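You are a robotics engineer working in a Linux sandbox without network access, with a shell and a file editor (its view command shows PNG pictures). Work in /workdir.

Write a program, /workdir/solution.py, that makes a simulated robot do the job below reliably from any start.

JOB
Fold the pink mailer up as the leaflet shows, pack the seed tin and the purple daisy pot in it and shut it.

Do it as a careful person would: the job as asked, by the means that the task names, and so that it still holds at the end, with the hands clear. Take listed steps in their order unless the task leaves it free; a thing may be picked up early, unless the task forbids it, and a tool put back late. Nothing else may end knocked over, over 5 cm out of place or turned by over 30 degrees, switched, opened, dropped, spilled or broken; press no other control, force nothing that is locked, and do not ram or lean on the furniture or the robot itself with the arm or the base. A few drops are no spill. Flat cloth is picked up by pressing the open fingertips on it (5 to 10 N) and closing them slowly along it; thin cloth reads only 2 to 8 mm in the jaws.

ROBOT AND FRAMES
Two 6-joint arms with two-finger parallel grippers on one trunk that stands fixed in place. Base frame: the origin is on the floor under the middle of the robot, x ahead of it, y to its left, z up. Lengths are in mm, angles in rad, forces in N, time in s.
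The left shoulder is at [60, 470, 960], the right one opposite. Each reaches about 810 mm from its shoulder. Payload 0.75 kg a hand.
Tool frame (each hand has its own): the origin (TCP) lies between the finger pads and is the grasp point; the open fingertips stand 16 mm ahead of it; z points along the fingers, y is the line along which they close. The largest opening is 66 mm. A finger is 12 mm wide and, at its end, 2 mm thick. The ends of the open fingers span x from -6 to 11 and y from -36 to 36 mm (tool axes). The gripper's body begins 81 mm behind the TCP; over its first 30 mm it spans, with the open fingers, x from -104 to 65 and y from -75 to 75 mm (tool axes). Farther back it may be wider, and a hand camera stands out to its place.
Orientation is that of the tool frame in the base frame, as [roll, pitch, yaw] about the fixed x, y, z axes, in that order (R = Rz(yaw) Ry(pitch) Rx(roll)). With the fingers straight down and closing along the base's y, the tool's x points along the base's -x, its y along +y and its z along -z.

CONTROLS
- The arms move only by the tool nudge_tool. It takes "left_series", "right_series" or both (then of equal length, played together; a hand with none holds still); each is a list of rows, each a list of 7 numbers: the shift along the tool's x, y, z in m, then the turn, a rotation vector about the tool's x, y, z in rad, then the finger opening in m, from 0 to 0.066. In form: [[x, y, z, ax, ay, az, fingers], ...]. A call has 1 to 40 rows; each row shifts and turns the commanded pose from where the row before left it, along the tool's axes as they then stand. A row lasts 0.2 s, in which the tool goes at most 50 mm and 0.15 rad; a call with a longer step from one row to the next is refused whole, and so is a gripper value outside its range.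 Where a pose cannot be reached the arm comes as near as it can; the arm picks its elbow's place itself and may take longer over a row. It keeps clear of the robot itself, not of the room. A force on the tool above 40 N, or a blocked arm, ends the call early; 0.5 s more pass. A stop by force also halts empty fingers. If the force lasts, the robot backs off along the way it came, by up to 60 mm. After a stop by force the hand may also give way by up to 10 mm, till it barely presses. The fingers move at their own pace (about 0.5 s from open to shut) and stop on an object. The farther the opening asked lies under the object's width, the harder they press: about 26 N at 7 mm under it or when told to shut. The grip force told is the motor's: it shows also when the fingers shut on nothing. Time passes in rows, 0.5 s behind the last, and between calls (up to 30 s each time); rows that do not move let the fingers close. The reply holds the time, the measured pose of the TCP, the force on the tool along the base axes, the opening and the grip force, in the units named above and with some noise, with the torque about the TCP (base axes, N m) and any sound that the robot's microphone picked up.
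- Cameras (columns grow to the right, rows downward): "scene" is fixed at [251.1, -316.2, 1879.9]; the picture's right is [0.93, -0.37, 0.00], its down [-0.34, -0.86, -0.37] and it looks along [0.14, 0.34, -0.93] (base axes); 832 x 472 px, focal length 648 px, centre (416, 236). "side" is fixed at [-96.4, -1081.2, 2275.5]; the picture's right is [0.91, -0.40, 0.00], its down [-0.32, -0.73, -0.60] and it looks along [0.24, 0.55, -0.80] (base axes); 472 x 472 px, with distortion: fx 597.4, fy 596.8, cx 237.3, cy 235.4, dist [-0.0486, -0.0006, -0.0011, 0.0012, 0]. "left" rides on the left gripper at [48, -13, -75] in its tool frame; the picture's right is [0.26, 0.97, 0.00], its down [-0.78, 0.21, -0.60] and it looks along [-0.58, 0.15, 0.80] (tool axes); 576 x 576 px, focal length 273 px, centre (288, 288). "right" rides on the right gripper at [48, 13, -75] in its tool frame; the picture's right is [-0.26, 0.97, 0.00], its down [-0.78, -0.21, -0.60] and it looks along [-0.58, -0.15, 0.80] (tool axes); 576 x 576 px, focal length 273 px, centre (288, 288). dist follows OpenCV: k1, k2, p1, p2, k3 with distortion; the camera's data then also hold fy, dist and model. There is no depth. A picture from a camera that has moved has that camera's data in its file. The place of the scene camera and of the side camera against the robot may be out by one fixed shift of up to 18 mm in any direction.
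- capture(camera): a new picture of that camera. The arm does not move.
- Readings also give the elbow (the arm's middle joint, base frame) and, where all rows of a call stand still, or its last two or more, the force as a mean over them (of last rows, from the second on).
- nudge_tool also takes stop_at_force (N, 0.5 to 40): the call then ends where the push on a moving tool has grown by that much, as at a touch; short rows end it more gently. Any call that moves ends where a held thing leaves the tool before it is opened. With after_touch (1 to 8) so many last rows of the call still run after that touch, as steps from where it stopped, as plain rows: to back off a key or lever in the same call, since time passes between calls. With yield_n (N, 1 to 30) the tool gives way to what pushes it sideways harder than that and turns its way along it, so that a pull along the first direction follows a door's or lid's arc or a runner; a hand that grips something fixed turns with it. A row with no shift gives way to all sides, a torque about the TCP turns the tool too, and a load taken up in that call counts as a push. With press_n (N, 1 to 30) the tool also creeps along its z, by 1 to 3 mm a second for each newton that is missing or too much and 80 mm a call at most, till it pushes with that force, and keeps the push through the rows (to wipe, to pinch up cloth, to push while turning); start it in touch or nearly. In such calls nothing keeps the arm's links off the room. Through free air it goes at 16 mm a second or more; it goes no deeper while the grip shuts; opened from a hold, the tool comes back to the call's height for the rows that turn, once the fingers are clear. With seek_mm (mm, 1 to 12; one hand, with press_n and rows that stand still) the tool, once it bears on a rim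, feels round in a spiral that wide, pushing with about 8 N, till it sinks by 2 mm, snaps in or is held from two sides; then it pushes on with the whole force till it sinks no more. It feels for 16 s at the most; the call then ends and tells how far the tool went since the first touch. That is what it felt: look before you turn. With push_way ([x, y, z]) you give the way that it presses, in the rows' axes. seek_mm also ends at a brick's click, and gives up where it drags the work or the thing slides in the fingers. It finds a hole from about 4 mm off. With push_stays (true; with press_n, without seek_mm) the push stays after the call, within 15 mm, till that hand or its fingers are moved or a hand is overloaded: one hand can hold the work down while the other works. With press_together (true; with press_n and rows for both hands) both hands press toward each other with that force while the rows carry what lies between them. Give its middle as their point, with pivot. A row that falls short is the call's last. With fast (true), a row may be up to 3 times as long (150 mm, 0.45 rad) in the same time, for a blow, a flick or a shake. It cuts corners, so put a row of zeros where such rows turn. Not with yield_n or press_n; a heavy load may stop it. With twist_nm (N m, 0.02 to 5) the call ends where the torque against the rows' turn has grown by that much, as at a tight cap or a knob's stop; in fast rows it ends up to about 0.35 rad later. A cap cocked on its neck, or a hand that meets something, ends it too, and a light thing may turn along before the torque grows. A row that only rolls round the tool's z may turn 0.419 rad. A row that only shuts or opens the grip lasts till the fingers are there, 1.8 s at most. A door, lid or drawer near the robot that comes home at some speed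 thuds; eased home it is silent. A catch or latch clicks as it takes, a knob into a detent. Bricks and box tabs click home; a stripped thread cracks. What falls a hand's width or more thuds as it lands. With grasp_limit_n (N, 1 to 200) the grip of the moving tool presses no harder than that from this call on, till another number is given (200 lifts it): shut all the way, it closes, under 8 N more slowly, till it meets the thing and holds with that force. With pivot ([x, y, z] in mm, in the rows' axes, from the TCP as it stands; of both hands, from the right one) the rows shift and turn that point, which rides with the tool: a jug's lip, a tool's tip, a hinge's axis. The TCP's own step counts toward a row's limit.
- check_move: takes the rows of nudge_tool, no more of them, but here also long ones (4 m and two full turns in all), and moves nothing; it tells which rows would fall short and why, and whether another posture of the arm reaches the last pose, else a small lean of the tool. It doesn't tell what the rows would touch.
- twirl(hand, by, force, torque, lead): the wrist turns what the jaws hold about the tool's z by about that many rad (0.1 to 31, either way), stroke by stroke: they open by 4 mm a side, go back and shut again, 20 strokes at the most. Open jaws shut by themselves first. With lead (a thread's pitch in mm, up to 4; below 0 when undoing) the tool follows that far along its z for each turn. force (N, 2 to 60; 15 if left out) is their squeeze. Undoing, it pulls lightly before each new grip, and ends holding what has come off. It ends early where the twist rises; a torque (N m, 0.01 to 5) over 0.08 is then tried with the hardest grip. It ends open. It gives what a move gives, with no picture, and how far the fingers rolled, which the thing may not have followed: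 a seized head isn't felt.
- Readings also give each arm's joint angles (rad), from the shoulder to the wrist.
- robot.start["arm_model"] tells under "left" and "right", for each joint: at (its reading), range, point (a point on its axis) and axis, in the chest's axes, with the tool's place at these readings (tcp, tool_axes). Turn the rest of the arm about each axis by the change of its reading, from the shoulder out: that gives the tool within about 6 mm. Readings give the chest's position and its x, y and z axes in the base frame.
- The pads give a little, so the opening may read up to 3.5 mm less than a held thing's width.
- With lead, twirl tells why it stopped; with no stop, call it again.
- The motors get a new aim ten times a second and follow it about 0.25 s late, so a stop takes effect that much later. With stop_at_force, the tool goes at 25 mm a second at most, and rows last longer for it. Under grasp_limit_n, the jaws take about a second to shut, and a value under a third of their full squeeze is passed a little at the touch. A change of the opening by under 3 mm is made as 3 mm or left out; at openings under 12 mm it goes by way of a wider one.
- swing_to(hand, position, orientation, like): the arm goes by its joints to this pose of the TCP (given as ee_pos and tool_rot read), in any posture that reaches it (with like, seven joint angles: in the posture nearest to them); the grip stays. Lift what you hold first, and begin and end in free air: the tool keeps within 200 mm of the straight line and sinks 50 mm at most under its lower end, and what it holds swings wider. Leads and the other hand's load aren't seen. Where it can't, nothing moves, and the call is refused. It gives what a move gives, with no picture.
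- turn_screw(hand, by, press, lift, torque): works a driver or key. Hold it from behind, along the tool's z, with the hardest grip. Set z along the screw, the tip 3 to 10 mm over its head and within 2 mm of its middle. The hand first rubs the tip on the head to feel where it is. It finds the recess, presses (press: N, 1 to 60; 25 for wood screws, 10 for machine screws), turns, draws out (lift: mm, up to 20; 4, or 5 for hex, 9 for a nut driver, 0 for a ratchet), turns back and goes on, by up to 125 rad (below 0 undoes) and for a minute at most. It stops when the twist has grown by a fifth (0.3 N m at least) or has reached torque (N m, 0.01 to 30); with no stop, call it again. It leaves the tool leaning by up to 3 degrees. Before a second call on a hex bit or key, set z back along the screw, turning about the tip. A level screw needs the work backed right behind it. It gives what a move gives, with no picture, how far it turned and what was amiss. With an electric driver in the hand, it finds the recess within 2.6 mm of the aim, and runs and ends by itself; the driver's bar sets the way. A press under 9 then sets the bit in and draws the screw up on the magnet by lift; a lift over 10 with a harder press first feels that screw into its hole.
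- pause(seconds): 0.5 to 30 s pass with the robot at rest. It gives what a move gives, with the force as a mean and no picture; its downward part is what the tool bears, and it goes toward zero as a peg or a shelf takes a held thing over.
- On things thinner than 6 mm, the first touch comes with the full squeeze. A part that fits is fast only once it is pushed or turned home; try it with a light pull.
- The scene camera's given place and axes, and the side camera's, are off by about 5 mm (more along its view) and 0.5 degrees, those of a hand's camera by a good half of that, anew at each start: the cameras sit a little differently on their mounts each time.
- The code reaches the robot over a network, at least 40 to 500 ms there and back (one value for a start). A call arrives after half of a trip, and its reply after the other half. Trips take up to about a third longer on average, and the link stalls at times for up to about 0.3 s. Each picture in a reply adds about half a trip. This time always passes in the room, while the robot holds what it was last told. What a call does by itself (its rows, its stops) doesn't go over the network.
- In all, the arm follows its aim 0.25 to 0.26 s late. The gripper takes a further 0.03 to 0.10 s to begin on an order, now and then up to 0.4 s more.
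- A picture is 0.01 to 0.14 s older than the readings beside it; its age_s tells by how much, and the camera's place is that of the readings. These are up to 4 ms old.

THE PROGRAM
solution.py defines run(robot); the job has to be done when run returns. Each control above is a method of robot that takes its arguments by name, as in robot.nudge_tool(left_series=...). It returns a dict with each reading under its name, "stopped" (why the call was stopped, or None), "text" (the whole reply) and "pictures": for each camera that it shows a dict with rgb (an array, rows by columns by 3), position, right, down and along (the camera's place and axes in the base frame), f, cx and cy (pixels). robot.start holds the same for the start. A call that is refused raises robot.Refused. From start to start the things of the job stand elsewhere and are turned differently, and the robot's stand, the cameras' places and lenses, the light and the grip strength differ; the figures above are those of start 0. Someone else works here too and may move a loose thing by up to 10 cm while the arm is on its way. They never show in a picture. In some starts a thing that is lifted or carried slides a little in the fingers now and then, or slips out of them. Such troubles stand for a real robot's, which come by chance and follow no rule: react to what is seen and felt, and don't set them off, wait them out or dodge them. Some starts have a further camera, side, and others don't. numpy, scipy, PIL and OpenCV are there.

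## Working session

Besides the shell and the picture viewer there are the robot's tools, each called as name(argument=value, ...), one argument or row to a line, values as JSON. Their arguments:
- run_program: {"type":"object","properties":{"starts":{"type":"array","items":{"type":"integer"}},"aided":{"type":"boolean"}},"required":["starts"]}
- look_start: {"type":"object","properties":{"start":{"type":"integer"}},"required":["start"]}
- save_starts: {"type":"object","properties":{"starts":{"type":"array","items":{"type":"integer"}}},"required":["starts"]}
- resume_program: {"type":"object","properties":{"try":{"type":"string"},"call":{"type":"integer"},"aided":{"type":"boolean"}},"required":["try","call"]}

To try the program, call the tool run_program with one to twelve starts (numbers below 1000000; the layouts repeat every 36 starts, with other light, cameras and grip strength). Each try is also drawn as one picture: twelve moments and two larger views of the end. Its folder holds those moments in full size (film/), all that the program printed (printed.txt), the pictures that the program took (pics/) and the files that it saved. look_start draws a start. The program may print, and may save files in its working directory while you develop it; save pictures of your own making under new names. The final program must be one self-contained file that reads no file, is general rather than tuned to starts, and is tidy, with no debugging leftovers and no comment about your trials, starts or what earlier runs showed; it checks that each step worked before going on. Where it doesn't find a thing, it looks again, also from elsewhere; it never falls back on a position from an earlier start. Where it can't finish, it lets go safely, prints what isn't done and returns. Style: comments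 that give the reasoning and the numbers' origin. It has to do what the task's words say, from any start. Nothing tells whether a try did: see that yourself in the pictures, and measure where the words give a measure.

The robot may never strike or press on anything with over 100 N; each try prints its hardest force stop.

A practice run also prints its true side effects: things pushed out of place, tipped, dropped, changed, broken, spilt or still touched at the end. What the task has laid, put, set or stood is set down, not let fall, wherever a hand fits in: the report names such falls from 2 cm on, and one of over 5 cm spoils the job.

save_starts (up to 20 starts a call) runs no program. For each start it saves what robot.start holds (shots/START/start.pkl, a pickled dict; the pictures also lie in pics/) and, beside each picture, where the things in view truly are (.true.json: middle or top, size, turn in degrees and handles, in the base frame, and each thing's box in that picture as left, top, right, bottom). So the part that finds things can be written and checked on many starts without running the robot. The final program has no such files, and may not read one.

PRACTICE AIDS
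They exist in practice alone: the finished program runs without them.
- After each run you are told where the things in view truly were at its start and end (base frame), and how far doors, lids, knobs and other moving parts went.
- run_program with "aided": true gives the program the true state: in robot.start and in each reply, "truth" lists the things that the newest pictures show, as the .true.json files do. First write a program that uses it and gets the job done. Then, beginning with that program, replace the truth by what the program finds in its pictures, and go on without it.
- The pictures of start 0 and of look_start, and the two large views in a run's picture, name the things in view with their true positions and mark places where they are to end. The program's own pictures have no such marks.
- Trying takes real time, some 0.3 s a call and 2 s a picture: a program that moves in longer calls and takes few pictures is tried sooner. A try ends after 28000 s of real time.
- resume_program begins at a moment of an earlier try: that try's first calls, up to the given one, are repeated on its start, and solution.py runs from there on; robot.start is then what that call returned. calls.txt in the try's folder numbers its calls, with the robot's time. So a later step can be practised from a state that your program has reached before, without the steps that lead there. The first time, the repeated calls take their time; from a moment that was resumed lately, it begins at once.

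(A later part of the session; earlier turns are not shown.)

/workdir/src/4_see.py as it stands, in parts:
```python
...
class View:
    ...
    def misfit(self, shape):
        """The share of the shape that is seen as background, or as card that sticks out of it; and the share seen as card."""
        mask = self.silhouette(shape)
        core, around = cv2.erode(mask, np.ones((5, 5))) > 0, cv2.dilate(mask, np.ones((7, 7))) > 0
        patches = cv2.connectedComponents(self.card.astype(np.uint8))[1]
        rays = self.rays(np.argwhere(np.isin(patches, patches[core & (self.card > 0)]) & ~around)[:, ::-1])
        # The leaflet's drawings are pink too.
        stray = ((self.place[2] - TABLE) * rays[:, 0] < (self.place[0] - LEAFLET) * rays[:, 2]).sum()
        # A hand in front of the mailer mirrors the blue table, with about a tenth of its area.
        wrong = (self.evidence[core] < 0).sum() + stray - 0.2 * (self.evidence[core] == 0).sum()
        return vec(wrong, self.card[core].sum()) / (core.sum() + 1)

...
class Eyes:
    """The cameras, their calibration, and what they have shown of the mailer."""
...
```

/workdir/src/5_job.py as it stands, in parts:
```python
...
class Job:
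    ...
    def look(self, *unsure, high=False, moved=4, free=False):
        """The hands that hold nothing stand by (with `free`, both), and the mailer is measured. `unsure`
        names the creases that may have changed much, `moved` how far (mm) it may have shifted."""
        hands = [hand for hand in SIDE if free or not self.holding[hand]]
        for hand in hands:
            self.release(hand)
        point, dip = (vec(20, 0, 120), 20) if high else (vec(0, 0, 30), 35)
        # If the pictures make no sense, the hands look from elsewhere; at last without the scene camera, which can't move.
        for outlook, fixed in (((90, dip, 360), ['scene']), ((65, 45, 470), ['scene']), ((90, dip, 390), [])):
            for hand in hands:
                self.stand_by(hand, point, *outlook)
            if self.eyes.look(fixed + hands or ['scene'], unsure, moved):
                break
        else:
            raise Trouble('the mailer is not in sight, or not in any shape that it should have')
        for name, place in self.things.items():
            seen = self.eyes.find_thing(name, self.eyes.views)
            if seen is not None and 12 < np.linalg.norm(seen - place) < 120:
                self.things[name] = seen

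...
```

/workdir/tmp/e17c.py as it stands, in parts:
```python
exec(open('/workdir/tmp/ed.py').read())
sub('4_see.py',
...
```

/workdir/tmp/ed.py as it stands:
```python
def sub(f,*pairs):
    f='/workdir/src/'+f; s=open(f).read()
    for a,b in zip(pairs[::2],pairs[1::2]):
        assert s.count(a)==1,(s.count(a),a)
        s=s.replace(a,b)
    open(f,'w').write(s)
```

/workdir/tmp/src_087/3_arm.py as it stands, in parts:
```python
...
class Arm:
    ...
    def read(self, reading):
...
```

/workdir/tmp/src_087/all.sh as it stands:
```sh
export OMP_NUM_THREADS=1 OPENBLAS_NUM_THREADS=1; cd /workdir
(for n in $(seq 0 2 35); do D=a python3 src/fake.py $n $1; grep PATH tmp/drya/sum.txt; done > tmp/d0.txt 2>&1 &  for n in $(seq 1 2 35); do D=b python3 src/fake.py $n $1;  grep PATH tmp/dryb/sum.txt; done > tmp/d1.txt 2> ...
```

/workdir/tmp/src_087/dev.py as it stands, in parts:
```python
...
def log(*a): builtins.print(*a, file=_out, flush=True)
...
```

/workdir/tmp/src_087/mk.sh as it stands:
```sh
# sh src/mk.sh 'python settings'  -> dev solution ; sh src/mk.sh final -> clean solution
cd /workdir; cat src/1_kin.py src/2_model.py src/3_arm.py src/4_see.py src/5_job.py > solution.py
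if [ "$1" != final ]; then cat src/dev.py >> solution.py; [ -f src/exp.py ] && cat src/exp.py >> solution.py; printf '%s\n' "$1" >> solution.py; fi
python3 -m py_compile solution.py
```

View /workdir/tmp/l18.png

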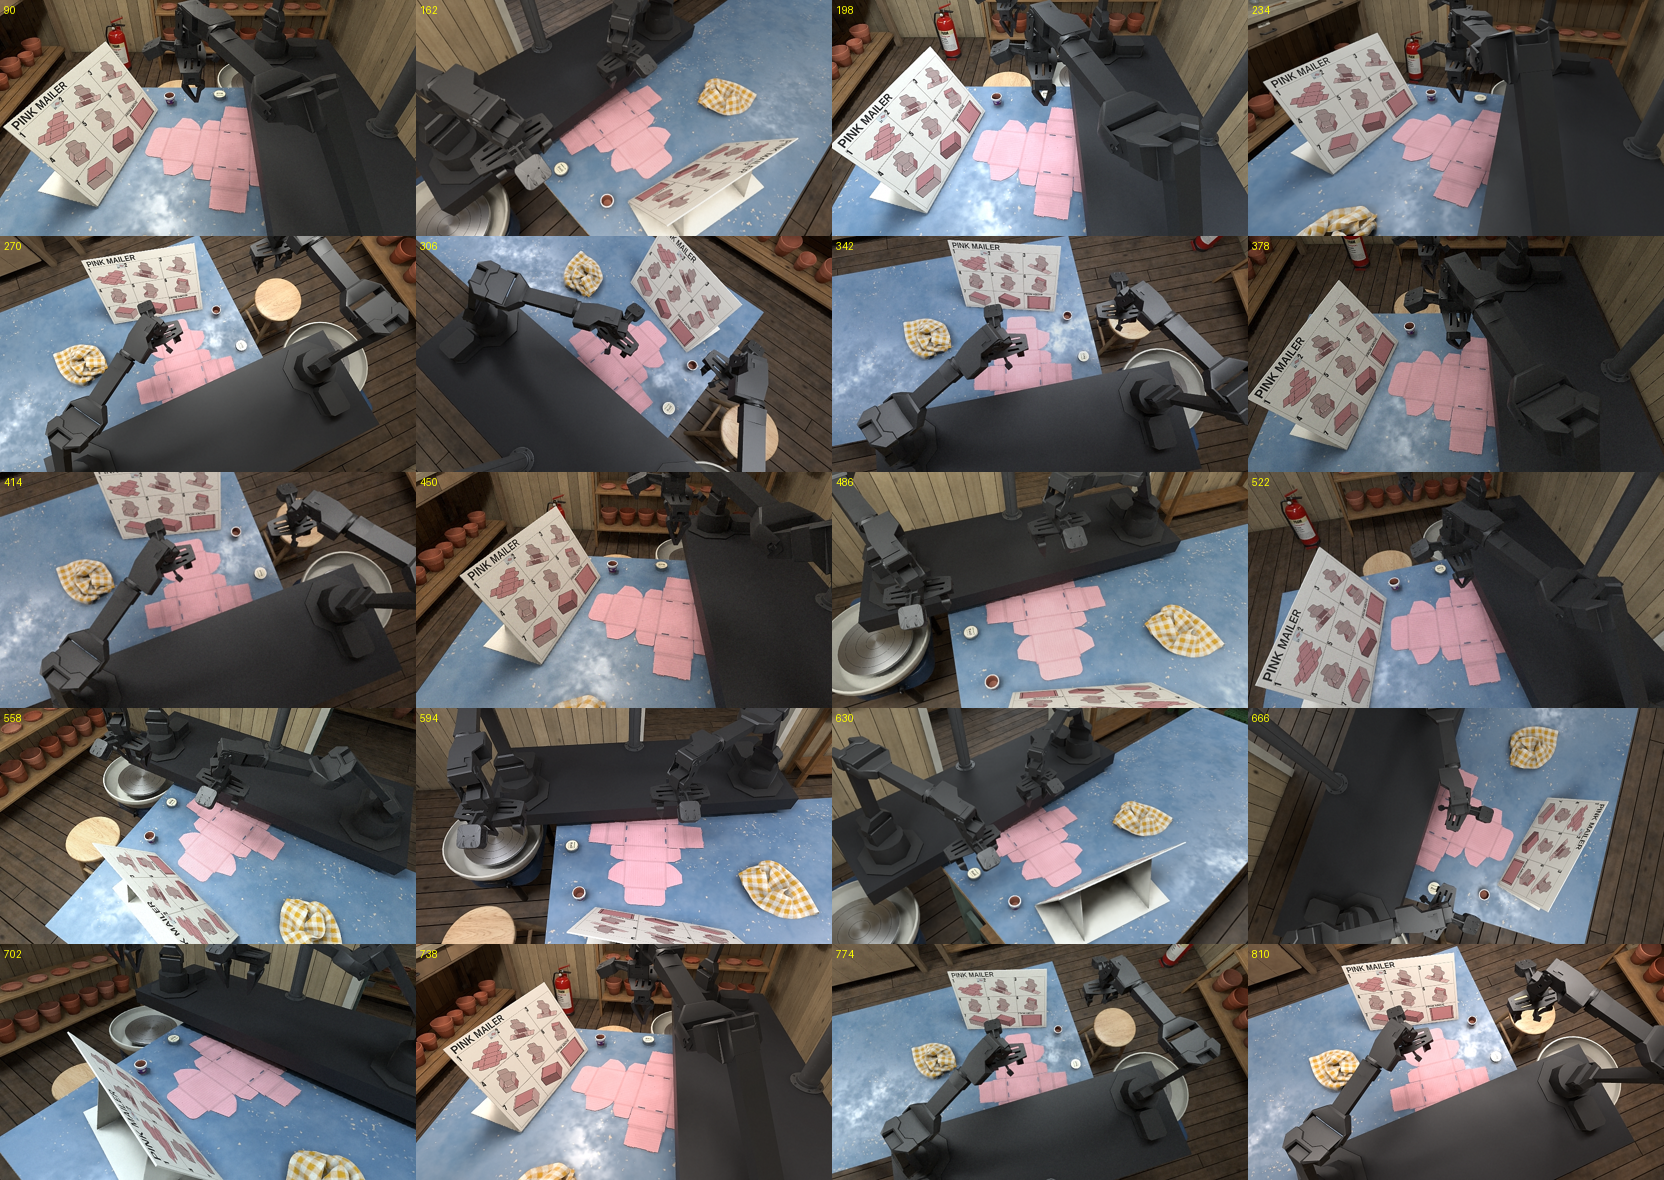

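```bash
cd /workdir; cat > tmp/e.py <<'E'
exec(open('/workdir/tmp/ed.py').read())
sub('4_see.py', "        # A hand in front of the mailer mirrors the blue table, with about a tenth of its area.\n",
 "        # A hand in front of the mailer can mirror the blue table with a tenth of its area; twice that is let pass.\n")
sub('5_job.py', "fixed + hands or ['scene']", "fixed + hands")
E
python3 tmp/e.py
cat > src/exp.py <<'E'
_look2 = Eyes.look; _count = [0, 0]
def look2(self, cameras, unsure, moved):
    if sys._getframe(1).f_code.co_name == 'look':
        k = [(90, 360), (65, 470), (90, 390)].index(sys._getframe(1).f_locals['outlook'][::2])
        if k == 0: _count[0] += 1
        if k < FORCE(_count[0]): log('   forced', k); return False
    return _look2(self, cameras, unsure, moved)
Eyes.look = look2
E
sh src/mk.sh 'FORCE=lambda n:2'; sh src/all.sh > tmp/all.txt; grep -c 'ALL DONE' tmp/all.txt; grep -c 'trying\|JUMP' tmp/all.txt; head -8 tmp/all.txt
```

```text
36
0
0 dry 568 1591 ['ALL DONE 312 MB'] [ 560. -160.] [ 640. -160.] 80
2 dry 568 1583 ['ALL DONE 312 MB'] [ 552. -256.] [ 644. -252.] 92
4 dry 568 1583 ['ALL DONE 312 MB'] [ 560. -196.] [ 644. -196.] 84
6 dry 565 1578 ['ALL DONE 312 MB'] [ 556. -260.] [ 644. -280.] 90
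8 dry 568 1581 ['ALL DONE 312 MB'] [ 556. -220.] [ 644. -216.] 88
10 dry 567 1574 ['ALL DONE 312 MB'] [ 560. -184.] [ 640. -184.] 80
12 dry 567 1576 ['ALL DONE 312 MB'] [ 556. -260.] [ 644. -276.] 89
14 dry 567 1577 ['ALL DONE 312 MB'] [ 552. -248.] [ 644. -252.] 92
```

run_program(
  starts=[3618,234,450,702,630,594,738,2021,2026,2031],
  aided=true,
)

```text
start 3618: the program ran to its end; ended at 1190 s after 652 calls; force stops 0; side effects: none; picture: runs/089_start3618/film.png
truly, at the start (base frame, mm): pink mailer middle [236.0, 3.0, 741.0], turned -98.0 degrees; seed tin middle [274.0, -280.0, 749.0], turned 0.0 degrees; pink mailer inside top [240.0, 3.0, 743.0], turned -98.0 degrees; purple daisy pot middle [469.0, -247.0, 758.0], turned 94.0 degrees; pink mailer back wall middle [322.0, -9.0, 741.0], turned to -0.0 degrees (shut 90.0, open 0.0); pink mailer left back ear middle [336.0, 94.0, 741.0], turned to 0.0 degrees (shut 90.0, open 0.0); pink mailer lid middle [406.0, -21.0, 741.0], turned to -0.0 degrees (shut 90.0, open 0.0); pink mailer left lid wing middle [420.0, 73.0, 741.0], turned to 0.0 degrees (shut 90.0, open 0.0); pink mailer left outer wall middle [253.0, 118.0, 741.0], turned to -0.0 degrees (shut 90.0, open 0.0); pink mailer right back ear middle [306.0, -112.0, 741.0], turned to 0.0 degrees (shut 90.0, open 0.0); pink mailer right lid wing middle [392.0, -116.0, 741.0], turned to 0.0 degrees (shut 90.0, open 0.0); pink mailer tuck flap middle [486.0, -33.0, 741.0], turned to -0.0 degrees (shut 90.0, open 0.0); pink mailer left wall top middle [258.0, 154.0, 741.0], turned to 0.0 degrees (shut 90.0, open 0.0); pink mailer left inner wall middle [263.0, 188.0, 741.0], turned to 0.0 degrees (shut 90.0, open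 0.0); pink mailer right outer wall middle [220.0, -111.0, 741.0], turned to -0.0 degrees (shut 90.0, open 0.0); pink mailer front wall middle [151.0, 16.0, 741.0], turned to 0.0 degrees (shut 90.0, open 0.0)
truly, at the end (base frame, mm): pink mailer middle [386.0, 20.0, 741.0], turned -91.0 degrees; seed tin middle [383.0, 0.0, 752.0], turned -71.0 degrees; pink mailer inside top [390.0, 20.0, 743.0], turned -91.0 degrees; purple daisy pot middle [403.0, 45.0, 761.0], turned 102.0 degrees; pink mailer right wall top middle [385.0, -60.0, 806.0], turned to 92.8 degrees (shut 90.0, open 0.0); pink mailer left wall top middle [387.0, 100.0, 806.0], turned to 93.0 degrees (shut 90.0, open 0.0); pink mailer right outer wall middle [385.0, -64.0, 774.0], turned to 89.6 degrees (shut 90.0, open 0.0); pink mailer left outer wall middle [387.0, 103.0, 774.0], turned to 89.6 degrees (shut 90.0, open 0.0); pink mailer right lid wing middle [387.0, -52.0, 780.0], turned to 91.2 degrees (shut 90.0, open 0.0); pink mailer right back ear middle [415.0, -60.0, 772.0], turned to 90.0 degrees (shut 90.0, open 0.0); pink mailer right inner wall middle [385.0, -56.0, 774.0], turned to 86.6 degrees (shut 90.0, open 0.0); pink mailer left lid wing middle [388.0, 91.0, 780.0], turned to 91.3 degrees (shut 90.0, open 0.0); pink mailer left back ear middle [416.0, 100.0, 772.0], turned to 90.0 degrees (shut 90.0, open 0.0); pink mailer left inner wall middle [387.0, 96.0, 774.0], turned to 86.4 degrees (shut 90.0, open 0.0); pink mailer right front ear middle [355.0, -60.0, 773.0], turned to 89.7 degrees (shut 90.0, open 0.0); pink mailer left front ear middle [356.0, 100.0, 773.0], turned to 90.0 degrees (shut 90.0, open 0.0)
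truly, parts that move: pink mailer back wall turns from 90 (shut) to 0 (open) degrees: -0 at the start, -0 to 150.4 on the way, 90.4 at the end; pink mailer left back ear turns from 90 (shut) to 0 (open) degrees: 0 at the start, -17.9 to 172 on the way, 90 at the end; pink mailer lid turns from 90 (shut) to 0 (open) degrees: -0 at the start, -8.8 to 91.4 on the way, 91.3 at the end; pink mailer left lid wing turns from 90 (shut) to 0 (open) degrees: 0 at the start, -3.9 to 172 on the way, 91.3 at the end; pink mailer left outer wall turns from 90 (shut) to 0 (open) degrees: -0 at the start, -0 to 90.7 on the way, 89.6 at the end; pink mailer right back ear turns from 90 (shut) to 0 (open) degrees: 0 at the start, -31.3 to 172 on the way, 90 at the end; pink mailer right lid wing turns from 90 (shut) to 0 (open) degrees: 0 at the start, 0 to 172 on the way, 91.2 at the end; pink mailer tuck flap turns from 90 (shut) to 0 (open) degrees: -0 at the start, -1.1 to 105 on the way, 88.3 at the end

start 234: the program ran to its end; ended at 1174 s after 634 calls; force stops 0; side effects: none; picture: runs/089_start234/film.png
truly, at the start (base frame, mm): pink mailer middle [236.0, 3.0, 741.0], turned -98.0 degrees; seed tin middle [274.0, -280.0, 749.0], turned 0.0 degrees; pink mailer inside top [240.0, 3.0, 743.0], turned -98.0 degrees; purple daisy pot middle [469.0, -247.0, 758.0], turned 94.0 degrees; pink mailer back wall middle [322.0, -9.0, 741.0], turned to -0.0 degrees (shut 90.0, open 0.0); pink mailer left back ear middle [336.0, 94.0, 741.0], turned to 0.0 degrees (shut 90.0, open 0.0); pink mailer left outer wall middle [253.0, 118.0, 741.0], turned to -0.0 degrees (shut 90.0, open 0.0); pink mailer right back ear middle [306.0, -112.0, 741.0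], turned to 0.0 degrees (shut 90.0, open 0.0); pink mailer lid middle [406.0, -21.0, 741.0], turned to -0.0 degrees (shut 90.0, open 0.0); pink mailer right outer wall middle [220.0, -111.0, 741.0], turned to -0.0 degrees (shut 90.0, open 0.0); pink mailer front wall middle [151.0, 16.0, 741.0], turned to 0.0 degrees (shut 90.0, open 0.0); pink mailer left lid wing middle [420.0, 73.0, 741.0], turned to 0.0 degrees (shut 90.0, open 0.0); pink mailer left wall top middle [258.0, 154.0, 741.0], turned to 0.0 degrees (shut 90.0, open 0.0); pink mailer right lid wing middle [392.0, -116.0, 741.0], turned to 0.0 degrees (shut 90.0, open 0.0); pink mailer left front ear middle [167.0, 118.0, 741.0], turned to -0.0 degrees (shut 90.0, open 0.0); pink mailer right wall top middle [214.0, -147.0, 741.0], turned to 0.0 degrees (shut 90.0, open 0.0)
truly, at the end (base frame, mm): pink mailer middle [389.0, 9.0, 741.0], turned -90.0 degrees; seed tin middle [387.0, -7.0, 752.0], turned -21.0 degrees; pink mailer inside top [393.0, 9.0, 743.0], turned -90.0 degrees; purple daisy pot middle [408.0, 39.0, 761.0], turned 101.0 degrees; pink mailer left wall top middle [388.0, 89.0, 806.0], turned to 93.1 degrees (shut 90.0, open 0.0); pink mailer right wall top middle [389.0, -71.0, 806.0], turned to 92.9 degrees (shut 90.0, open 0.0); pink mailer left outer wall middle [388.0, 92.0, 774.0], turned to 89.6 degrees (shut 90.0, open 0.0); pink mailer right outer wall middle [389.0, -75.0, 774.0], turned to 89.6 degrees (shut 90.0, open 0.0); pink mailer left back ear middle [418.0, 89.0, 772.0], turned to 90.1 degrees (shut 90.0, open 0.0); pink mailer left lid wing middle [390.0, 80.0, 780.0], turned to 93.1 degrees (shut 90.0, open 0.0); pink mailer right lid wing middle [390.0, -62.0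, 780.0], turned to 93.0 degrees (shut 90.0, open 0.0); pink mailer right back ear middle [418.0, -71.0, 772.0], turned to 89.5 degrees (shut 90.0, open 0.0); pink mailer left inner wall middle [388.0, 85.0, 774.0], turned to 86.3 degrees (shut 90.0, open 0.0); pink mailer right inner wall middle [389.0, -67.0, 774.0], turned to 86.5 degrees (shut 90.0, open 0.0); pink mailer right front ear middle [358.0, -71.0, 773.0], turned to 89.5 degrees (shut 90.0, open 0.0); pink mailer left front ear middle [358.0, 89.0, 773.0], turned to 90.0 degrees (shut 90.0, open 0.0)
truly, parts that move: pink mailer back wall turns from 90 (shut) to 0 (open) degrees: -0 at the start, -0 to 150.3 on the way, 91.2 at the end; pink mailer left back ear turns from 90 (shut) to 0 (open) degrees: 0 at the start, -18.8 to 172 on the way, 90.1 at the end; pink mailer left outer wall turns from 90 (shut) to 0 (open) degrees: -0 at the start, -0 to 90.7 on the way, 89.6 at the end; pink mailer right back ear turns from 90 (shut) to 0 (open) degrees: 0 at the start, -31.6 to 172 on the way, 89.5 at the end; pink mailer lid turns from 90 (shut) to 0 (open) degrees: -0 at the start, -9.5 to 91.4 on the way, 91.3 at the end; pink mailer right outer wall turns from 90 (shut) to 0 (open) degrees: -0 at the start, -0.1 to 90.4 on the way, 89.6 at the end; pink mailer front wall turns from 90 (shut) to 0 (open) degrees: 0 at the start, 0 to 143.5 on the way, 89.2 at the end; pink mailer left lid wing turns from 90 (shut) to 0 (open) degrees: 0 at the start, -3.4 to 172 on the way, 93.1 at the end

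start 450: the program ran to its end; ended at 392 s after 239 calls; force stops 0; side effects: caddy towel was pushed out of place; gift leaflet is still touched; picture: runs/089_start450/film.png
truly, at the start (base frame, mm): pink mailer middle [236.0, 3.0, 741.0], turned -98.0 degrees; seed tin middle [274.0, -280.0, 749.0], turned 0.0 degrees; pink mailer inside top [240.0, 3.0, 743.0], turned -98.0 degrees; purple daisy pot middle [469.0, -247.0, 758.0], turned 94.0 degrees; pink mailer back wall middle [322.0, -9.0, 741.0], turned to -0.0 degrees (shut 90.0, open 0.0); pink mailer left back ear middle [336.0, 94.0, 741.0], turned to 0.0 degrees (shut 90.0, open 0.0); pink mailer left outer wall middle [253.0, 118.0, 741.0], turned to -0.0 degrees (shut 90.0, open 0.0); pink mailer left wall top middle [258.0, 154.0, 741.0], turned to 0.0 degrees (shut 90.0, open 0.0); pink mailer lid middle [406.0, -21.0, 741.0], turned to -0.0 degrees (shut 90.0, open 0.0); pink mailer front wall middle [151.0, 16.0, 741.0], turned to 0.0 degrees (shut 90.0, open 0.0); pink mailer left lid wing middle [420.0, 73.0, 741.0], turned to 0.0 degrees (shut 90.0, open 0.0); pink mailer right back ear middle [306.0, -112.0, 741.0], turned to 0.0 degrees (shut 90.0, open 0.0); pink mailer left front ear middle [167.0, 118.0, 741.0], turned to -0.0 degrees (shut 90.0, open 0.0); pink mailer right outer wall middle [220.0, -111.0, 741.0], turned to -0.0 degrees (shut 90.0, open 0.0); pink mailer left inner wall middle [263.0, 188.0, 741.0], turned to 0.0 degrees (shut 90.0, open 0.0); pink mailer right lid wing middle [392.0, -116.0, 741.0], turned to 0.0 degrees (shut 90.0, open 0.0)
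truly, at the end (base frame, mm): pink mailer middle [326.0, 40.0, 742.0], turned -91.0 degrees; seed tin middle [659.0, -320.0, 749.0], turned 0.0 degrees; pink mailer inside top [330.0, 40.0, 743.0], turned -91.0 degrees; purple daisy pot middle [580.0, -307.0, 758.0], turned 93.0 degrees; leaflet middle [491.0, 149.0, 763.0], turned -102.0 degrees; pink mailer right lid wing middle [495.0, -60.0, 742.0], turned to -0.0 degrees (shut 90.0, open 0.0); pink mailer lid middle [497.0, 36.0, 742.0], turned to -0.1 degrees (shut 90.0, open 0.0); pink mailer left lid wing middle [500.0, 132.0, 741.0], turned to 0.0 degrees (shut 90.0, open 0.0); pink mailer right back ear middle [409.0, -66.0, 742.0], turned to 0.0 degrees (shut 90.0, open 0.0); pink mailer back wall middle [413.0, 38.0, 742.0], turned to -0.0 degrees (shut 90.0, open 0.0); pink mailer tuck flap middle [578.0, 34.0, 741.0], turned to -0.0 degrees (shut 90.0, open 0.0); pink mailer left back ear middle [413.0, 142.0, 742.0], turned to 0.0 degrees (shut 90.0, open 0.0); pink mailer right outer wall middle [323.0, -76.0, 742.0], turned to 0.0 degrees (shut 90.0, open 0.0); pink mailer right wall top middle [322.0, -112.0, 742.0], turned to 0.3 degrees (shut 90.0, open 0.0); pink mailer left outer wall middle [329.0, 156.0, 742.0], turned to 0.0 degrees (shut 90.0, open 0.0); pink mailer left wall top middle [329.0, 192.0, 742.0], turned to -0.0 degrees (shut 90.0, open 0.0)
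truly, parts that move: pink mailer back wall turns from 90 (shut) to 0 (open) degrees: -0 at the start, -0 to -0 on the way, -0 at the end; pink mailer left back ear turns from 90 (shut) to 0 (open) degrees: 0 at the start, 0 to 0.4 on the way, 0 at the end; pink mailer left outer wall turns from 90 (shut) to 0 (open) degrees: -0 at the start, -0 to 0.2 on the way, 0 at the end; pink mailer left wall top turns from 90 (shut) to 0 (open) degrees: 0 at the start, -0.2 to 0 on the way, -0 at the end; pink mailer lid turns from 90 (shut) to 0 (open) degrees: -0 at the start, -0.1 to 0.1 on the way, -0.1 at the end; pink mailer front wall turns from 90 (shut) to 0 (open) degrees: 0 at the start, 0 to 0 on the way, 0 at the end; pink mailer left lid wing turns from 90 (shut) to 0 (open) degrees: 0 at the start, 0 to 0.2 on the way, 0 at the end; pink mailer right back ear turns from 90 (shut) to 0 (open) degrees: 0 at the start, -0.1 to 0.1 on the way, 0 at the end

start 702: the program ran to its end; ended at 1086 s after 609 calls; force stops 0; side effects: none; picture: runs/089_start702/film.png
truly, at the start (base frame, mm): pink mailer middle [236.0, 3.0, 741.0], turned -98.0 degrees; seed tin middle [274.0, -280.0, 749.0], turned 0.0 degrees; pink mailer inside top [240.0, 3.0, 743.0], turned -98.0 degrees; purple daisy pot middle [469.0, -247.0, 758.0], turned 94.0 degrees; pink mailer back wall middle [322.0, -9.0, 741.0], turned to -0.0 degrees (shut 90.0, open 0.0); pink mailer left back ear middle [336.0, 94.0, 741.0], turned to 0.0 degrees (shut 90.0, open 0.0); pink mailer right back ear middle [306.0, -112.0, 741.0], turned to 0.0 degrees (shut 90.0, open 0.0); pink mailer lid middle [406.0, -21.0, 741.0], turned to -0.0 degrees (shut 90.0, open 0.0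); pink mailer left outer wall middle [253.0, 118.0, 741.0], turned to -0.0 degrees (shut 90.0, open 0.0); pink mailer right outer wall middle [220.0, -111.0, 741.0], turned to -0.0 degrees (shut 90.0, open 0.0); pink mailer front wall middle [151.0, 16.0, 741.0], turned to 0.0 degrees (shut 90.0, open 0.0); pink mailer left lid wing middle [420.0, 73.0, 741.0], turned to 0.0 degrees (shut 90.0, open 0.0); pink mailer right lid wing middle [392.0, -116.0, 741.0], turned to 0.0 degrees (shut 90.0, open 0.0); pink mailer left wall top middle [258.0, 154.0, 741.0], turned to 0.0 degrees (shut 90.0, open 0.0); pink mailer right wall top middle [214.0, -147.0, 741.0], turned to 0.0 degrees (shut 90.0, open 0.0); pink mailer left front ear middle [167.0, 118.0, 741.0], turned to -0.0 degrees (shut 90.0, open 0.0)
truly, at the end (base frame, mm): pink mailer middle [382.0, 19.0, 741.0], turned -91.0 degrees; seed tin middle [379.0, 0.0, 752.0], turned 9.0 degrees; pink mailer inside top [386.0, 19.0, 743.0], turned -91.0 degrees; purple daisy pot middle [403.0, 46.0, 761.0], turned 101.0 degrees; pink mailer left wall top middle [384.0, 99.0, 806.0], turned to 93.0 degrees (shut 90.0, open 0.0); pink mailer right wall top middle [381.0, -61.0, 806.0], turned to 92.9 degrees (shut 90.0, open 0.0); pink mailer right outer wall middle [381.0, -64.0, 774.0], turned to 89.6 degrees (shut 90.0, open 0.0); pink mailer left outer wall middle [384.0, 103.0, 774.0], turned to 89.6 degrees (shut 90.0, open 0.0); pink mailer right back ear middle [410.0, -62.0, 772.0], turned to 89.5 degrees (shut 90.0, open 0.0); pink mailer right lid wing middle [382.0, -52.0, 780.0], turned to 91.4 degrees (shut 90.0, open 0.0); pink mailer left lid wing middle [385.0, 90.0, 780.0], turned to 93.0 degrees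 (shut 90.0, open 0.0); pink mailer left back ear middle [413.0, 98.0, 772.0], turned to 90.0 degrees (shut 90.0, open 0.0); pink mailer right inner wall middle [381.0, -57.0, 774.0], turned to 86.4 degrees (shut 90.0, open 0.0); pink mailer left inner wall middle [384.0, 96.0, 774.0], turned to 86.4 degrees (shut 90.0, open 0.0); pink mailer left front ear middle [353.0, 100.0, 773.0], turned to 89.7 degrees (shut 90.0, open 0.0); pink mailer lid middle [383.0, 19.0, 804.0], turned to 91.3 degrees (shut 90.0, open 0.0)
truly, parts that move: pink mailer back wall turns from 90 (shut) to 0 (open) degrees: -0 at the start, -0 to 148.7 on the way, 91.2 at the end; pink mailer left back ear turns from 90 (shut) to 0 (open) degrees: 0 at the start, -16 to 172 on the way, 90 at the end; pink mailer right back ear turns from 90 (shut) to 0 (open) degrees: 0 at the start, -27.2 to 172 on the way, 89.5 at the end; pink mailer lid turns from 90 (shut) to 0 (open) degrees: -0 at the start, -9.6 to 91.4 on the way, 91.3 at the end; pink mailer left outer wall turns from 90 (shut) to 0 (open) degrees: -0 at the start, -0 to 90.5 on the way, 89.6 at the end; pink mailer right outer wall turns from 90 (shut) to 0 (open) degrees: -0 at the start, -1.5 to 90.4 on the way, 89.6 at the end; pink mailer front wall turns from 90 (shut) to 0 (open) degrees: 0 at the start, 0 to 142.6 on the way, 89.2 at the end; pink mailer left lid wing turns from 90 (shut) to 0 (open) degrees: 0 at the start, -3.5 to 172 on the way, 93 at the end

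start 630: the program ran to its end; ended at 1247 s after 668 calls; force stops 0; side effects: none; picture: runs/089_start630/film.png
truly, at the start (base frame, mm): pink mailer middle [236.0, 3.0, 741.0], turned -98.0 degrees; seed tin middle [274.0, -280.0, 749.0], turned 0.0 degrees; pink mailer inside top [240.0, 3.0, 743.0], turned -98.0 degrees; purple daisy pot middle [469.0, -247.0, 758.0], turned 94.0 degrees; pink mailer back wall middle [322.0, -9.0, 741.0], turned to -0.0 degrees (shut 90.0, open 0.0); pink mailer left back ear middle [336.0, 94.0, 741.0], turned to 0.0 degrees (shut 90.0, open 0.0); pink mailer left outer wall middle [253.0, 118.0, 741.0], turned to -0.0 degrees (shut 90.0, open 0.0); pink mailer right back ear middle [306.0, -112.0, 741.0], turned to 0.0 degrees (shut 90.0, open 0.0); pink mailer lid middle [406.0, -21.0, 741.0], turned to -0.0 degrees (shut 90.0, open 0.0); pink mailer front wall middle [151.0, 16.0, 741.0], turned to 0.0 degrees (shut 90.0, open 0.0); pink mailer right outer wall middle [220.0, -111.0, 741.0], turned to -0.0 degrees (shut 90.0, open 0.0); pink mailer left wall top middle [258.0, 154.0, 741.0], turned to 0.0 degrees (shut 90.0, open 0.0); pink mailer left lid wing middle [420.0, 73.0, 741.0], turned to 0.0 degrees (shut 90.0, open 0.0); pink mailer left front ear middle [167.0, 118.0, 741.0], turned to -0.0 degrees (shut 90.0, open 0.0); pink mailer right lid wing middle [392.0, -116.0, 741.0], turned to 0.0 degrees (shut 90.0, open 0.0); pink mailer right wall top middle [214.0, -147.0, 741.0], turned to 0.0 degrees (shut 90.0, open 0.0)
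truly, at the end (base frame, mm): pink mailer middle [387.0, 22.0, 741.0], turned -90.0 degrees; seed tin middle [381.0, 4.0, 752.0], turned -19.0 degrees; pink mailer inside top [391.0, 22.0, 743.0], turned -90.0 degrees; purple daisy pot middle [404.0, 51.0, 761.0], turned 100.0 degrees; pink mailer right wall top middle [387.0, -58.0, 807.0], turned to 80.9 degrees (shut 90.0, open 0.0); pink mailer left wall top middle [387.0, 103.0, 806.0], turned to 93.6 degrees (shut 90.0, open 0.0); pink mailer right outer wall middle [387.0, -61.0, 774.0], turned to 89.6 degrees (shut 90.0, open 0.0); pink mailer left outer wall middle [387.0, 106.0, 774.0], turned to 89.6 degrees (shut 90.0, open 0.0); pink mailer right lid wing middle [388.0, -49.0, 780.0], turned to 91.7 degrees (shut 90.0, open 0.0); pink mailer right inner wall middle [387.0, -54.0, 776.0], turned to 98.4 degrees (shut 90.0, open 0.0); pink mailer right back ear middle [416.0, -58.0, 772.0], turned to 89.7 degrees (shut 90.0, open 0.0); pink mailer left lid wing middle [388.0, 93.0, 780.0], turned to 94.1 degrees (shut 90.0, open 0.0); pink mailer left back ear middle [416.0, 102.0, 772.0], turned to 89.5 degrees (shut 90.0, open 0.0); pink mailer left inner wall middle [387.0, 99.0, 774.0], turned to 85.7 degrees (shut 90.0, open 0.0); pink mailer left front ear middle [356.0, 102.0, 773.0], turned to 89.5 degrees (shut 90.0, open 0.0); pink mailer lid middle [387.0, 22.0, 804.0], turned to 91.4 degrees (shut 90.0, open 0.0)
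truly, parts that move: pink mailer back wall turns from 90 (shut) to 0 (open) degrees: -0 at the start, -0 to 148.3 on the way, 91.2 at the end; pink mailer left back ear turns from 90 (shut) to 0 (open) degrees: 0 at the start, -16.5 to 172 on the way, 89.5 at the end; pink mailer left outer wall turns from 90 (shut) to 0 (open) degrees: -0 at the start, -0 to 90.5 on the way, 89.6 at the end; pink mailer right back ear turns from 90 (shut) to 0 (open) degrees: 0 at the start, -25.7 to 172 on the way, 89.7 at the end; pink mailer lid turns from 90 (shut) to 0 (open) degrees: -0 at the start, -9.8 to 91.4 on the way, 91.4 at the end; pink mailer front wall turns from 90 (shut) to 0 (open) degrees: 0 at the start, 0 to 141.4 on the way, 89.2 at the end; pink mailer right outer wall turns from 90 (shut) to 0 (open) degrees: -0 at the start, -0.1 to 90.6 on the way, 89.6 at the end; pink mailer left wall top turns from 90 (shut) to 0 (open) degrees: 0 at the start, 0 to 94.9 on the way, 93.6 at the end

start 594: the program ran to its end; ended at 1137 s after 644 calls; force stops 0; side effects: none; picture: runs/089_start594/film.png
truly, at the start (base frame, mm): pink mailer middle [236.0, 3.0, 741.0], turned -98.0 degrees; seed tin middle [274.0, -280.0, 749.0], turned 0.0 degrees; pink mailer inside top [240.0, 3.0, 743.0], turned -98.0 degrees; purple daisy pot middle [469.0, -247.0, 758.0], turned 94.0 degrees; pink mailer left back ear middle [336.0, 94.0, 741.0], turned to 0.0 degrees (shut 90.0, open 0.0); pink mailer back wall middle [322.0, -9.0, 741.0], turned to -0.0 degrees (shut 90.0, open 0.0); pink mailer left lid wing middle [420.0, 73.0, 741.0], turned to 0.0 degrees (shut 90.0, open 0.0); pink mailer lid middle [406.0, -21.0, 741.0], turned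 to -0.0 degrees (shut 90.0, open 0.0); pink mailer left outer wall middle [253.0, 118.0, 741.0], turned to -0.0 degrees (shut 90.0, open 0.0); pink mailer left wall top middle [258.0, 154.0, 741.0], turned to 0.0 degrees (shut 90.0, open 0.0); pink mailer left inner wall middle [263.0, 188.0, 741.0], turned to 0.0 degrees (shut 90.0, open 0.0); pink mailer tuck flap middle [486.0, -33.0, 741.0], turned to -0.0 degrees (shut 90.0, open 0.0); pink mailer right back ear middle [306.0, -112.0, 741.0], turned to 0.0 degrees (shut 90.0, open 0.0); pink mailer right lid wing middle [392.0, -116.0, 741.0], turned to 0.0 degrees (shut 90.0, open 0.0); pink mailer left front ear middle [167.0, 118.0, 741.0], turned to -0.0 degrees (shut 90.0, open 0.0); pink mailer front wall middle [151.0, 16.0, 741.0], turned to 0.0 degrees (shut 90.0, open 0.0)
truly, at the end (base frame, mm): pink mailer middle [381.0, 23.0, 741.0], turned -89.0 degrees; seed tin middle [379.0, 4.0, 752.0], turned -10.0 degrees; pink mailer inside top [385.0, 23.0, 743.0], turned -89.0 degrees; purple daisy pot middle [400.0, 52.0, 761.0], turned 103.0 degrees; pink mailer right wall top middle [382.0, -57.0, 806.0], turned to 90.7 degrees (shut 90.0, open 0.0); pink mailer left wall top middle [380.0, 103.0, 806.0], turned to 93.2 degrees (shut 90.0, open 0.0); pink mailer right outer wall middle [382.0, -61.0, 774.0], turned to 89.6 degrees (shut 90.0, open 0.0); pink mailer right lid wing middle [383.0, -48.0, 780.0], turned to 92.3 degrees (shut 90.0, open 0.0); pink mailer right inner wall middle [382.0, -53.0, 774.0], turned to 88.7 degrees (shut 90.0, open 0.0); pink mailer right back ear middle [411.0, -57.0, 772.0], turned to 89.5 degrees (shut 90.0, open 0.0); pink mailer left outer wall middle [380.0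, 106.0, 774.0], turned to 89.6 degrees (shut 90.0, open 0.0); pink mailer left lid wing middle [381.0, 94.0, 780.0], turned to 91.6 degrees (shut 90.0, open 0.0); pink mailer left back ear middle [409.0, 103.0, 772.0], turned to 90.0 degrees (shut 90.0, open 0.0); pink mailer left inner wall middle [380.0, 99.0, 774.0], turned to 86.2 degrees (shut 90.0, open 0.0); pink mailer lid middle [381.0, 23.0, 804.0], turned to 91.3 degrees (shut 90.0, open 0.0); tea towel middle [483.0, 396.0, 758.0], its own corners [[476.0, 409.0, 741.0], [430.0, 304.0, 745.0], [439.0, 311.0, 754.0], [591.0, 472.0, 741.0]], 30% lying open
truly, parts that move: pink mailer left back ear turns from 90 (shut) to 0 (open) degrees: 0 at the start, -18.5 to 172 on the way, 90 at the end; pink mailer back wall turns from 90 (shut) to 0 (open) degrees: -0 at the start, -0 to 149.7 on the way, 91.2 at the end; pink mailer left lid wing turns from 90 (shut) to 0 (open) degrees: 0 at the start, -3.9 to 172 on the way, 91.6 at the end; pink mailer lid turns from 90 (shut) to 0 (open) degrees: -0 at the start, -8.7 to 91.4 on the way, 91.3 at the end; pink mailer left outer wall turns from 90 (shut) to 0 (open) degrees: -0 at the start, -0 to 90.6 on the way, 89.6 at the end; pink mailer left wall top turns from 90 (shut) to 0 (open) degrees: 0 at the start, 0 to 94.7 on the way, 93.2 at the end; pink mailer left inner wall turns from 90 (shut) to 0 (open) degrees: 0 at the start, 0 to 110.4 on the way, 86.2 at the end; pink mailer tuck flap turns from 90 (shut) to 0 (open) degrees: -0 at the start, -0.4 to 116.5 on the way, 88.3 at the end

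start 738: the program ran to its end; ended at 184 s after 99 calls; force stops 0; side effects: none; picture: runs/089_start738/film.png
truly, at the start (base frame, mm): pink mailer middle [236.0, 3.0, 741.0], turned -98.0 degrees; seed tin middle [274.0, -280.0, 749.0], turned 0.0 degrees; pink mailer inside top [240.0, 3.0, 743.0], turned -98.0 degrees; purple daisy pot middle [469.0, -247.0, 758.0], turned 94.0 degrees; pink mailer back wall middle [322.0, -9.0, 741.0], turned to -0.0 degrees (shut 90.0, open 0.0); pink mailer left back ear middle [336.0, 94.0, 741.0], turned to 0.0 degrees (shut 90.0, open 0.0); pink mailer right back ear middle [306.0, -112.0, 741.0], turned to 0.0 degrees (shut 90.0, open 0.0); pink mailer lid middle [406.0, -21.0, 741.0], turned to -0.0 degrees (shut 90.0, open 0.0); pink mailer left outer wall middle [253.0, 118.0, 741.0], turned to -0.0 degrees (shut 90.0, open 0.0); pink mailer right outer wall middle [220.0, -111.0, 741.0], turned to -0.0 degrees (shut 90.0, open 0.0); pink mailer front wall middle [151.0, 16.0, 741.0], turned to 0.0 degrees (shut 90.0, open 0.0); pink mailer left lid wing middle [420.0, 73.0, 741.0], turned to 0.0 degrees (shut 90.0, open 0.0); pink mailer left wall top middle [258.0, 154.0, 741.0], turned to 0.0 degrees (shut 90.0, open 0.0); pink mailer right lid wing middle [392.0, -116.0, 741.0], turned to 0.0 degrees (shut 90.0, open 0.0); pink mailer right wall top middle [214.0, -147.0, 741.0], turned to 0.0 degrees (shut 90.0, open 0.0); pink mailer left front ear middle [167.0, 118.0, 741.0], turned to -0.0 degrees (shut 90.0, open 0.0)
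truly, at the end (base frame, mm): pink mailer middle [239.0, 3.0, 742.0], turned -98.0 degrees; seed tin middle [274.0, -280.0, 749.0], turned 0.0 degrees; pink mailer inside top [243.0, 2.0, 743.0], turned -98.0 degrees; purple daisy pot middle [632.0, -310.0, 758.0], turned 94.0 degrees; pink mailer left inner wall middle [266.0, 188.0, 742.0], turned to -0.0 degrees (shut 90.0, open 0.0); pink mailer left wall top middle [261.0, 153.0, 742.0], turned to -0.0 degrees (shut 90.0, open 0.0); pink mailer left outer wall middle [256.0, 117.0, 742.0], turned to 0.0 degrees (shut 90.0, open 0.0); pink mailer left front ear middle [170.0, 118.0, 742.0], turned to 0.0 degrees (shut 90.0, open 0.0); pink mailer left back ear middle [339.0, 93.0, 742.0], turned to 0.0 degrees (shut 90.0, open 0.0); leaflet middle [656.0, -18.0, 873.0], turned -105.0 degrees; pink mailer front wall middle [154.0, 15.0, 742.0], turned to -0.0 degrees (shut 90.0, open 0.0); pink mailer left lid wing middle [423.0, 73.0, 742.0], turned to 0.0 degrees (shut 90.0, open 0.0); pink mailer back wall middle [325.0, -10.0, 742.0], turned to 0.0 degrees (shut 90.0, open 0.0); pink mailer right lid wing middle [395.0, -117.0, 742.0], turned to 0.0 degrees (shut 90.0, open 0.0); pink mailer tuck flap middle [489.0, -34.0, 742.0], turned to 0.0 degrees (shut 90.0, open 0.0); tea towel middle [483.0, 396.0, 758.0], its own corners [[476.0, 409.0, 741.0], [430.0, 304.0, 745.0], [439.0, 311.0, 754.0], [591.0, 472.0, 741.0]], 30% lying open
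truly, parts that move: pink mailer back wall turns from 90 (shut) to 0 (open) degrees: -0 at the start, -0 to -0 on the way, 0 at the end; pink mailer left back ear turns from 90 (shut) to 0 (open) degrees: 0 at the start, 0 to 0 on the way, 0 at the end; pink mailer right back ear turns from 90 (shut) to 0 (open) degrees: 0 at the start, 0 to 0 on the way, 0 at the end; pink mailer lid turns from 90 (shut) to 0 (open) degrees: -0 at the start, -0 to -0 on the way, -0 at the end; pink mailer left outer wall turns from 90 (shut) to 0 (open) degrees: -0 at the start, -0 to -0 on the way, 0 at the end; pink mailer right outer wall turns from 90 (shut) to 0 (open) degrees: -0 at the start, -0 to -0 on the way, 0 at the end; pink mailer front wall turns from 90 (shut) to 0 (open) degrees: 0 at the start, 0 to 0 on the way, -0 at the end; pink mailer left lid wing turns from 90 (shut) to 0 (open) degrees: 0 at the start, 0 to 0 on the way, 0 at the end

start 2021: the program ran to its end; ended at 1324 s after 698 calls; force stops 0; side effects: none; picture: runs/089_start2021/film.png
truly, at the start (base frame, mm): pink mailer middle [344.0, 59.0, 741.0], turned -74.0 degrees; seed tin middle [561.0, -218.0, 749.0], turned 36.0 degrees; pink mailer inside top [347.0, 60.0, 743.0], turned -74.0 degrees; purple daisy pot middle [379.0, -258.0, 758.0], turned -178.0 degrees; pink mailer back wall middle [427.0, 83.0, 741.0], turned to -0.0 degrees (shut 90.0, open 0.0); pink mailer front wall middle [261.0, 35.0, 741.0], turned to 0.0 degrees (shut 90.0, open 0.0); pink mailer right outer wall middle [376.0, -52.0, 741.0], turned to -0.0 degrees (shut 90.0, open 0.0); pink mailer left outer wall middle [311.0, 171.0, 741.0], turned to -0.0 degrees (shut 90.0, open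 0.0); pink mailer right back ear middle [454.0, -17.0, 741.0], turned to 0.0 degrees (shut 90.0, open 0.0); pink mailer right front ear middle [291.0, -64.0, 741.0], turned to -0.0 degrees (shut 90.0, open 0.0); pink mailer left back ear middle [396.0, 183.0, 741.0], turned to 0.0 degrees (shut 90.0, open 0.0); pink mailer left front ear middle [233.0, 135.0, 741.0], turned to -0.0 degrees (shut 90.0, open 0.0); pink mailer right wall top middle [386.0, -87.0, 741.0], turned to 0.0 degrees (shut 90.0, open 0.0); pink mailer left wall top middle [301.0, 205.0, 741.0], turned to 0.0 degrees (shut 90.0, open 0.0); pink mailer lid middle [508.0, 107.0, 741.0], turned to -0.0 degrees (shut 90.0, open 0.0); pink mailer right inner wall middle [396.0, -121.0, 741.0], turned to 0.0 degrees (shut 90.0, open 0.0)
truly, at the end (base frame, mm): pink mailer middle [385.0, 22.0, 741.0], turned -92.0 degrees; seed tin middle [381.0, 3.0, 752.0], turned 25.0 degrees; pink mailer inside top [389.0, 22.0, 743.0], turned -92.0 degrees; purple daisy pot middle [407.0, 49.0, 761.0], turned -173.0 degrees; pink mailer right wall top middle [382.0, -58.0, 806.0], turned to 93.1 degrees (shut 90.0, open 0.0); pink mailer left wall top middle [389.0, 102.0, 806.0], turned to 93.1 degrees (shut 90.0, open 0.0); pink mailer right outer wall middle [382.0, -62.0, 774.0], turned to 89.6 degrees (shut 90.0, open 0.0); pink mailer left outer wall middle [389.0, 105.0, 774.0], turned to 89.6 degrees (shut 90.0, open 0.0); pink mailer right lid wing middle [384.0, -50.0, 780.0], turned to 91.4 degrees (shut 90.0, open 0.0); pink mailer right back ear middle [412.0, -60.0, 772.0], turned to 89.5 degrees (shut 90.0, open 0.0); pink mailer right inner wall middle [382.0, -55.0, 774.0], turned to 86.3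 degrees (shut 90.0, open 0.0); pink mailer left lid wing middle [389.0, 92.0, 780.0], turned to 93.5 degrees (shut 90.0, open 0.0); pink mailer left inner wall middle [388.0, 98.0, 774.0], turned to 86.2 degrees (shut 90.0, open 0.0); pink mailer left back ear middle [418.0, 101.0, 772.0], turned to 89.5 degrees (shut 90.0, open 0.0); pink mailer left front ear middle [358.0, 103.0, 773.0], turned to 89.6 degrees (shut 90.0, open 0.0); pink mailer right front ear middle [352.0, -57.0, 773.0], turned to 89.8 degrees (shut 90.0, open 0.0)
truly, parts that move: pink mailer back wall turns from 90 (shut) to 0 (open) degrees: -0 at the start, -0 to 148.4 on the way, 90.1 at the end; pink mailer front wall turns from 90 (shut) to 0 (open) degrees: 0 at the start, 0 to 143.9 on the way, 89.2 at the end; pink mailer right outer wall turns from 90 (shut) to 0 (open) degrees: -0 at the start, -0.1 to 90.4 on the way, 89.6 at the end; pink mailer left outer wall turns from 90 (shut) to 0 (open) degrees: -0 at the start, -0.2 to 90.5 on the way, 89.6 at the end; pink mailer right back ear turns from 90 (shut) to 0 (open) degrees: 0 at the start, -26 to 172 on the way, 89.5 at the end; pink mailer right front ear turns from 90 (shut) to 0 (open) degrees: -0 at the start, -12.7 to 172 on the way, 89.8 at the end; pink mailer left back ear turns from 90 (shut) to 0 (open) degrees: 0 at the start, -15.6 to 172 on the way, 89.5 at the end; pink mailer left front ear turns from 90 (shut) to 0 (open) degrees: -0 at the start, -12.3 to 172 on the way, 89.6 at the end

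start 2026: the program ran to its end; ended at 1300 s after 687 calls; force stops 0; side effects: none; picture: runs/089_start2026/film.png
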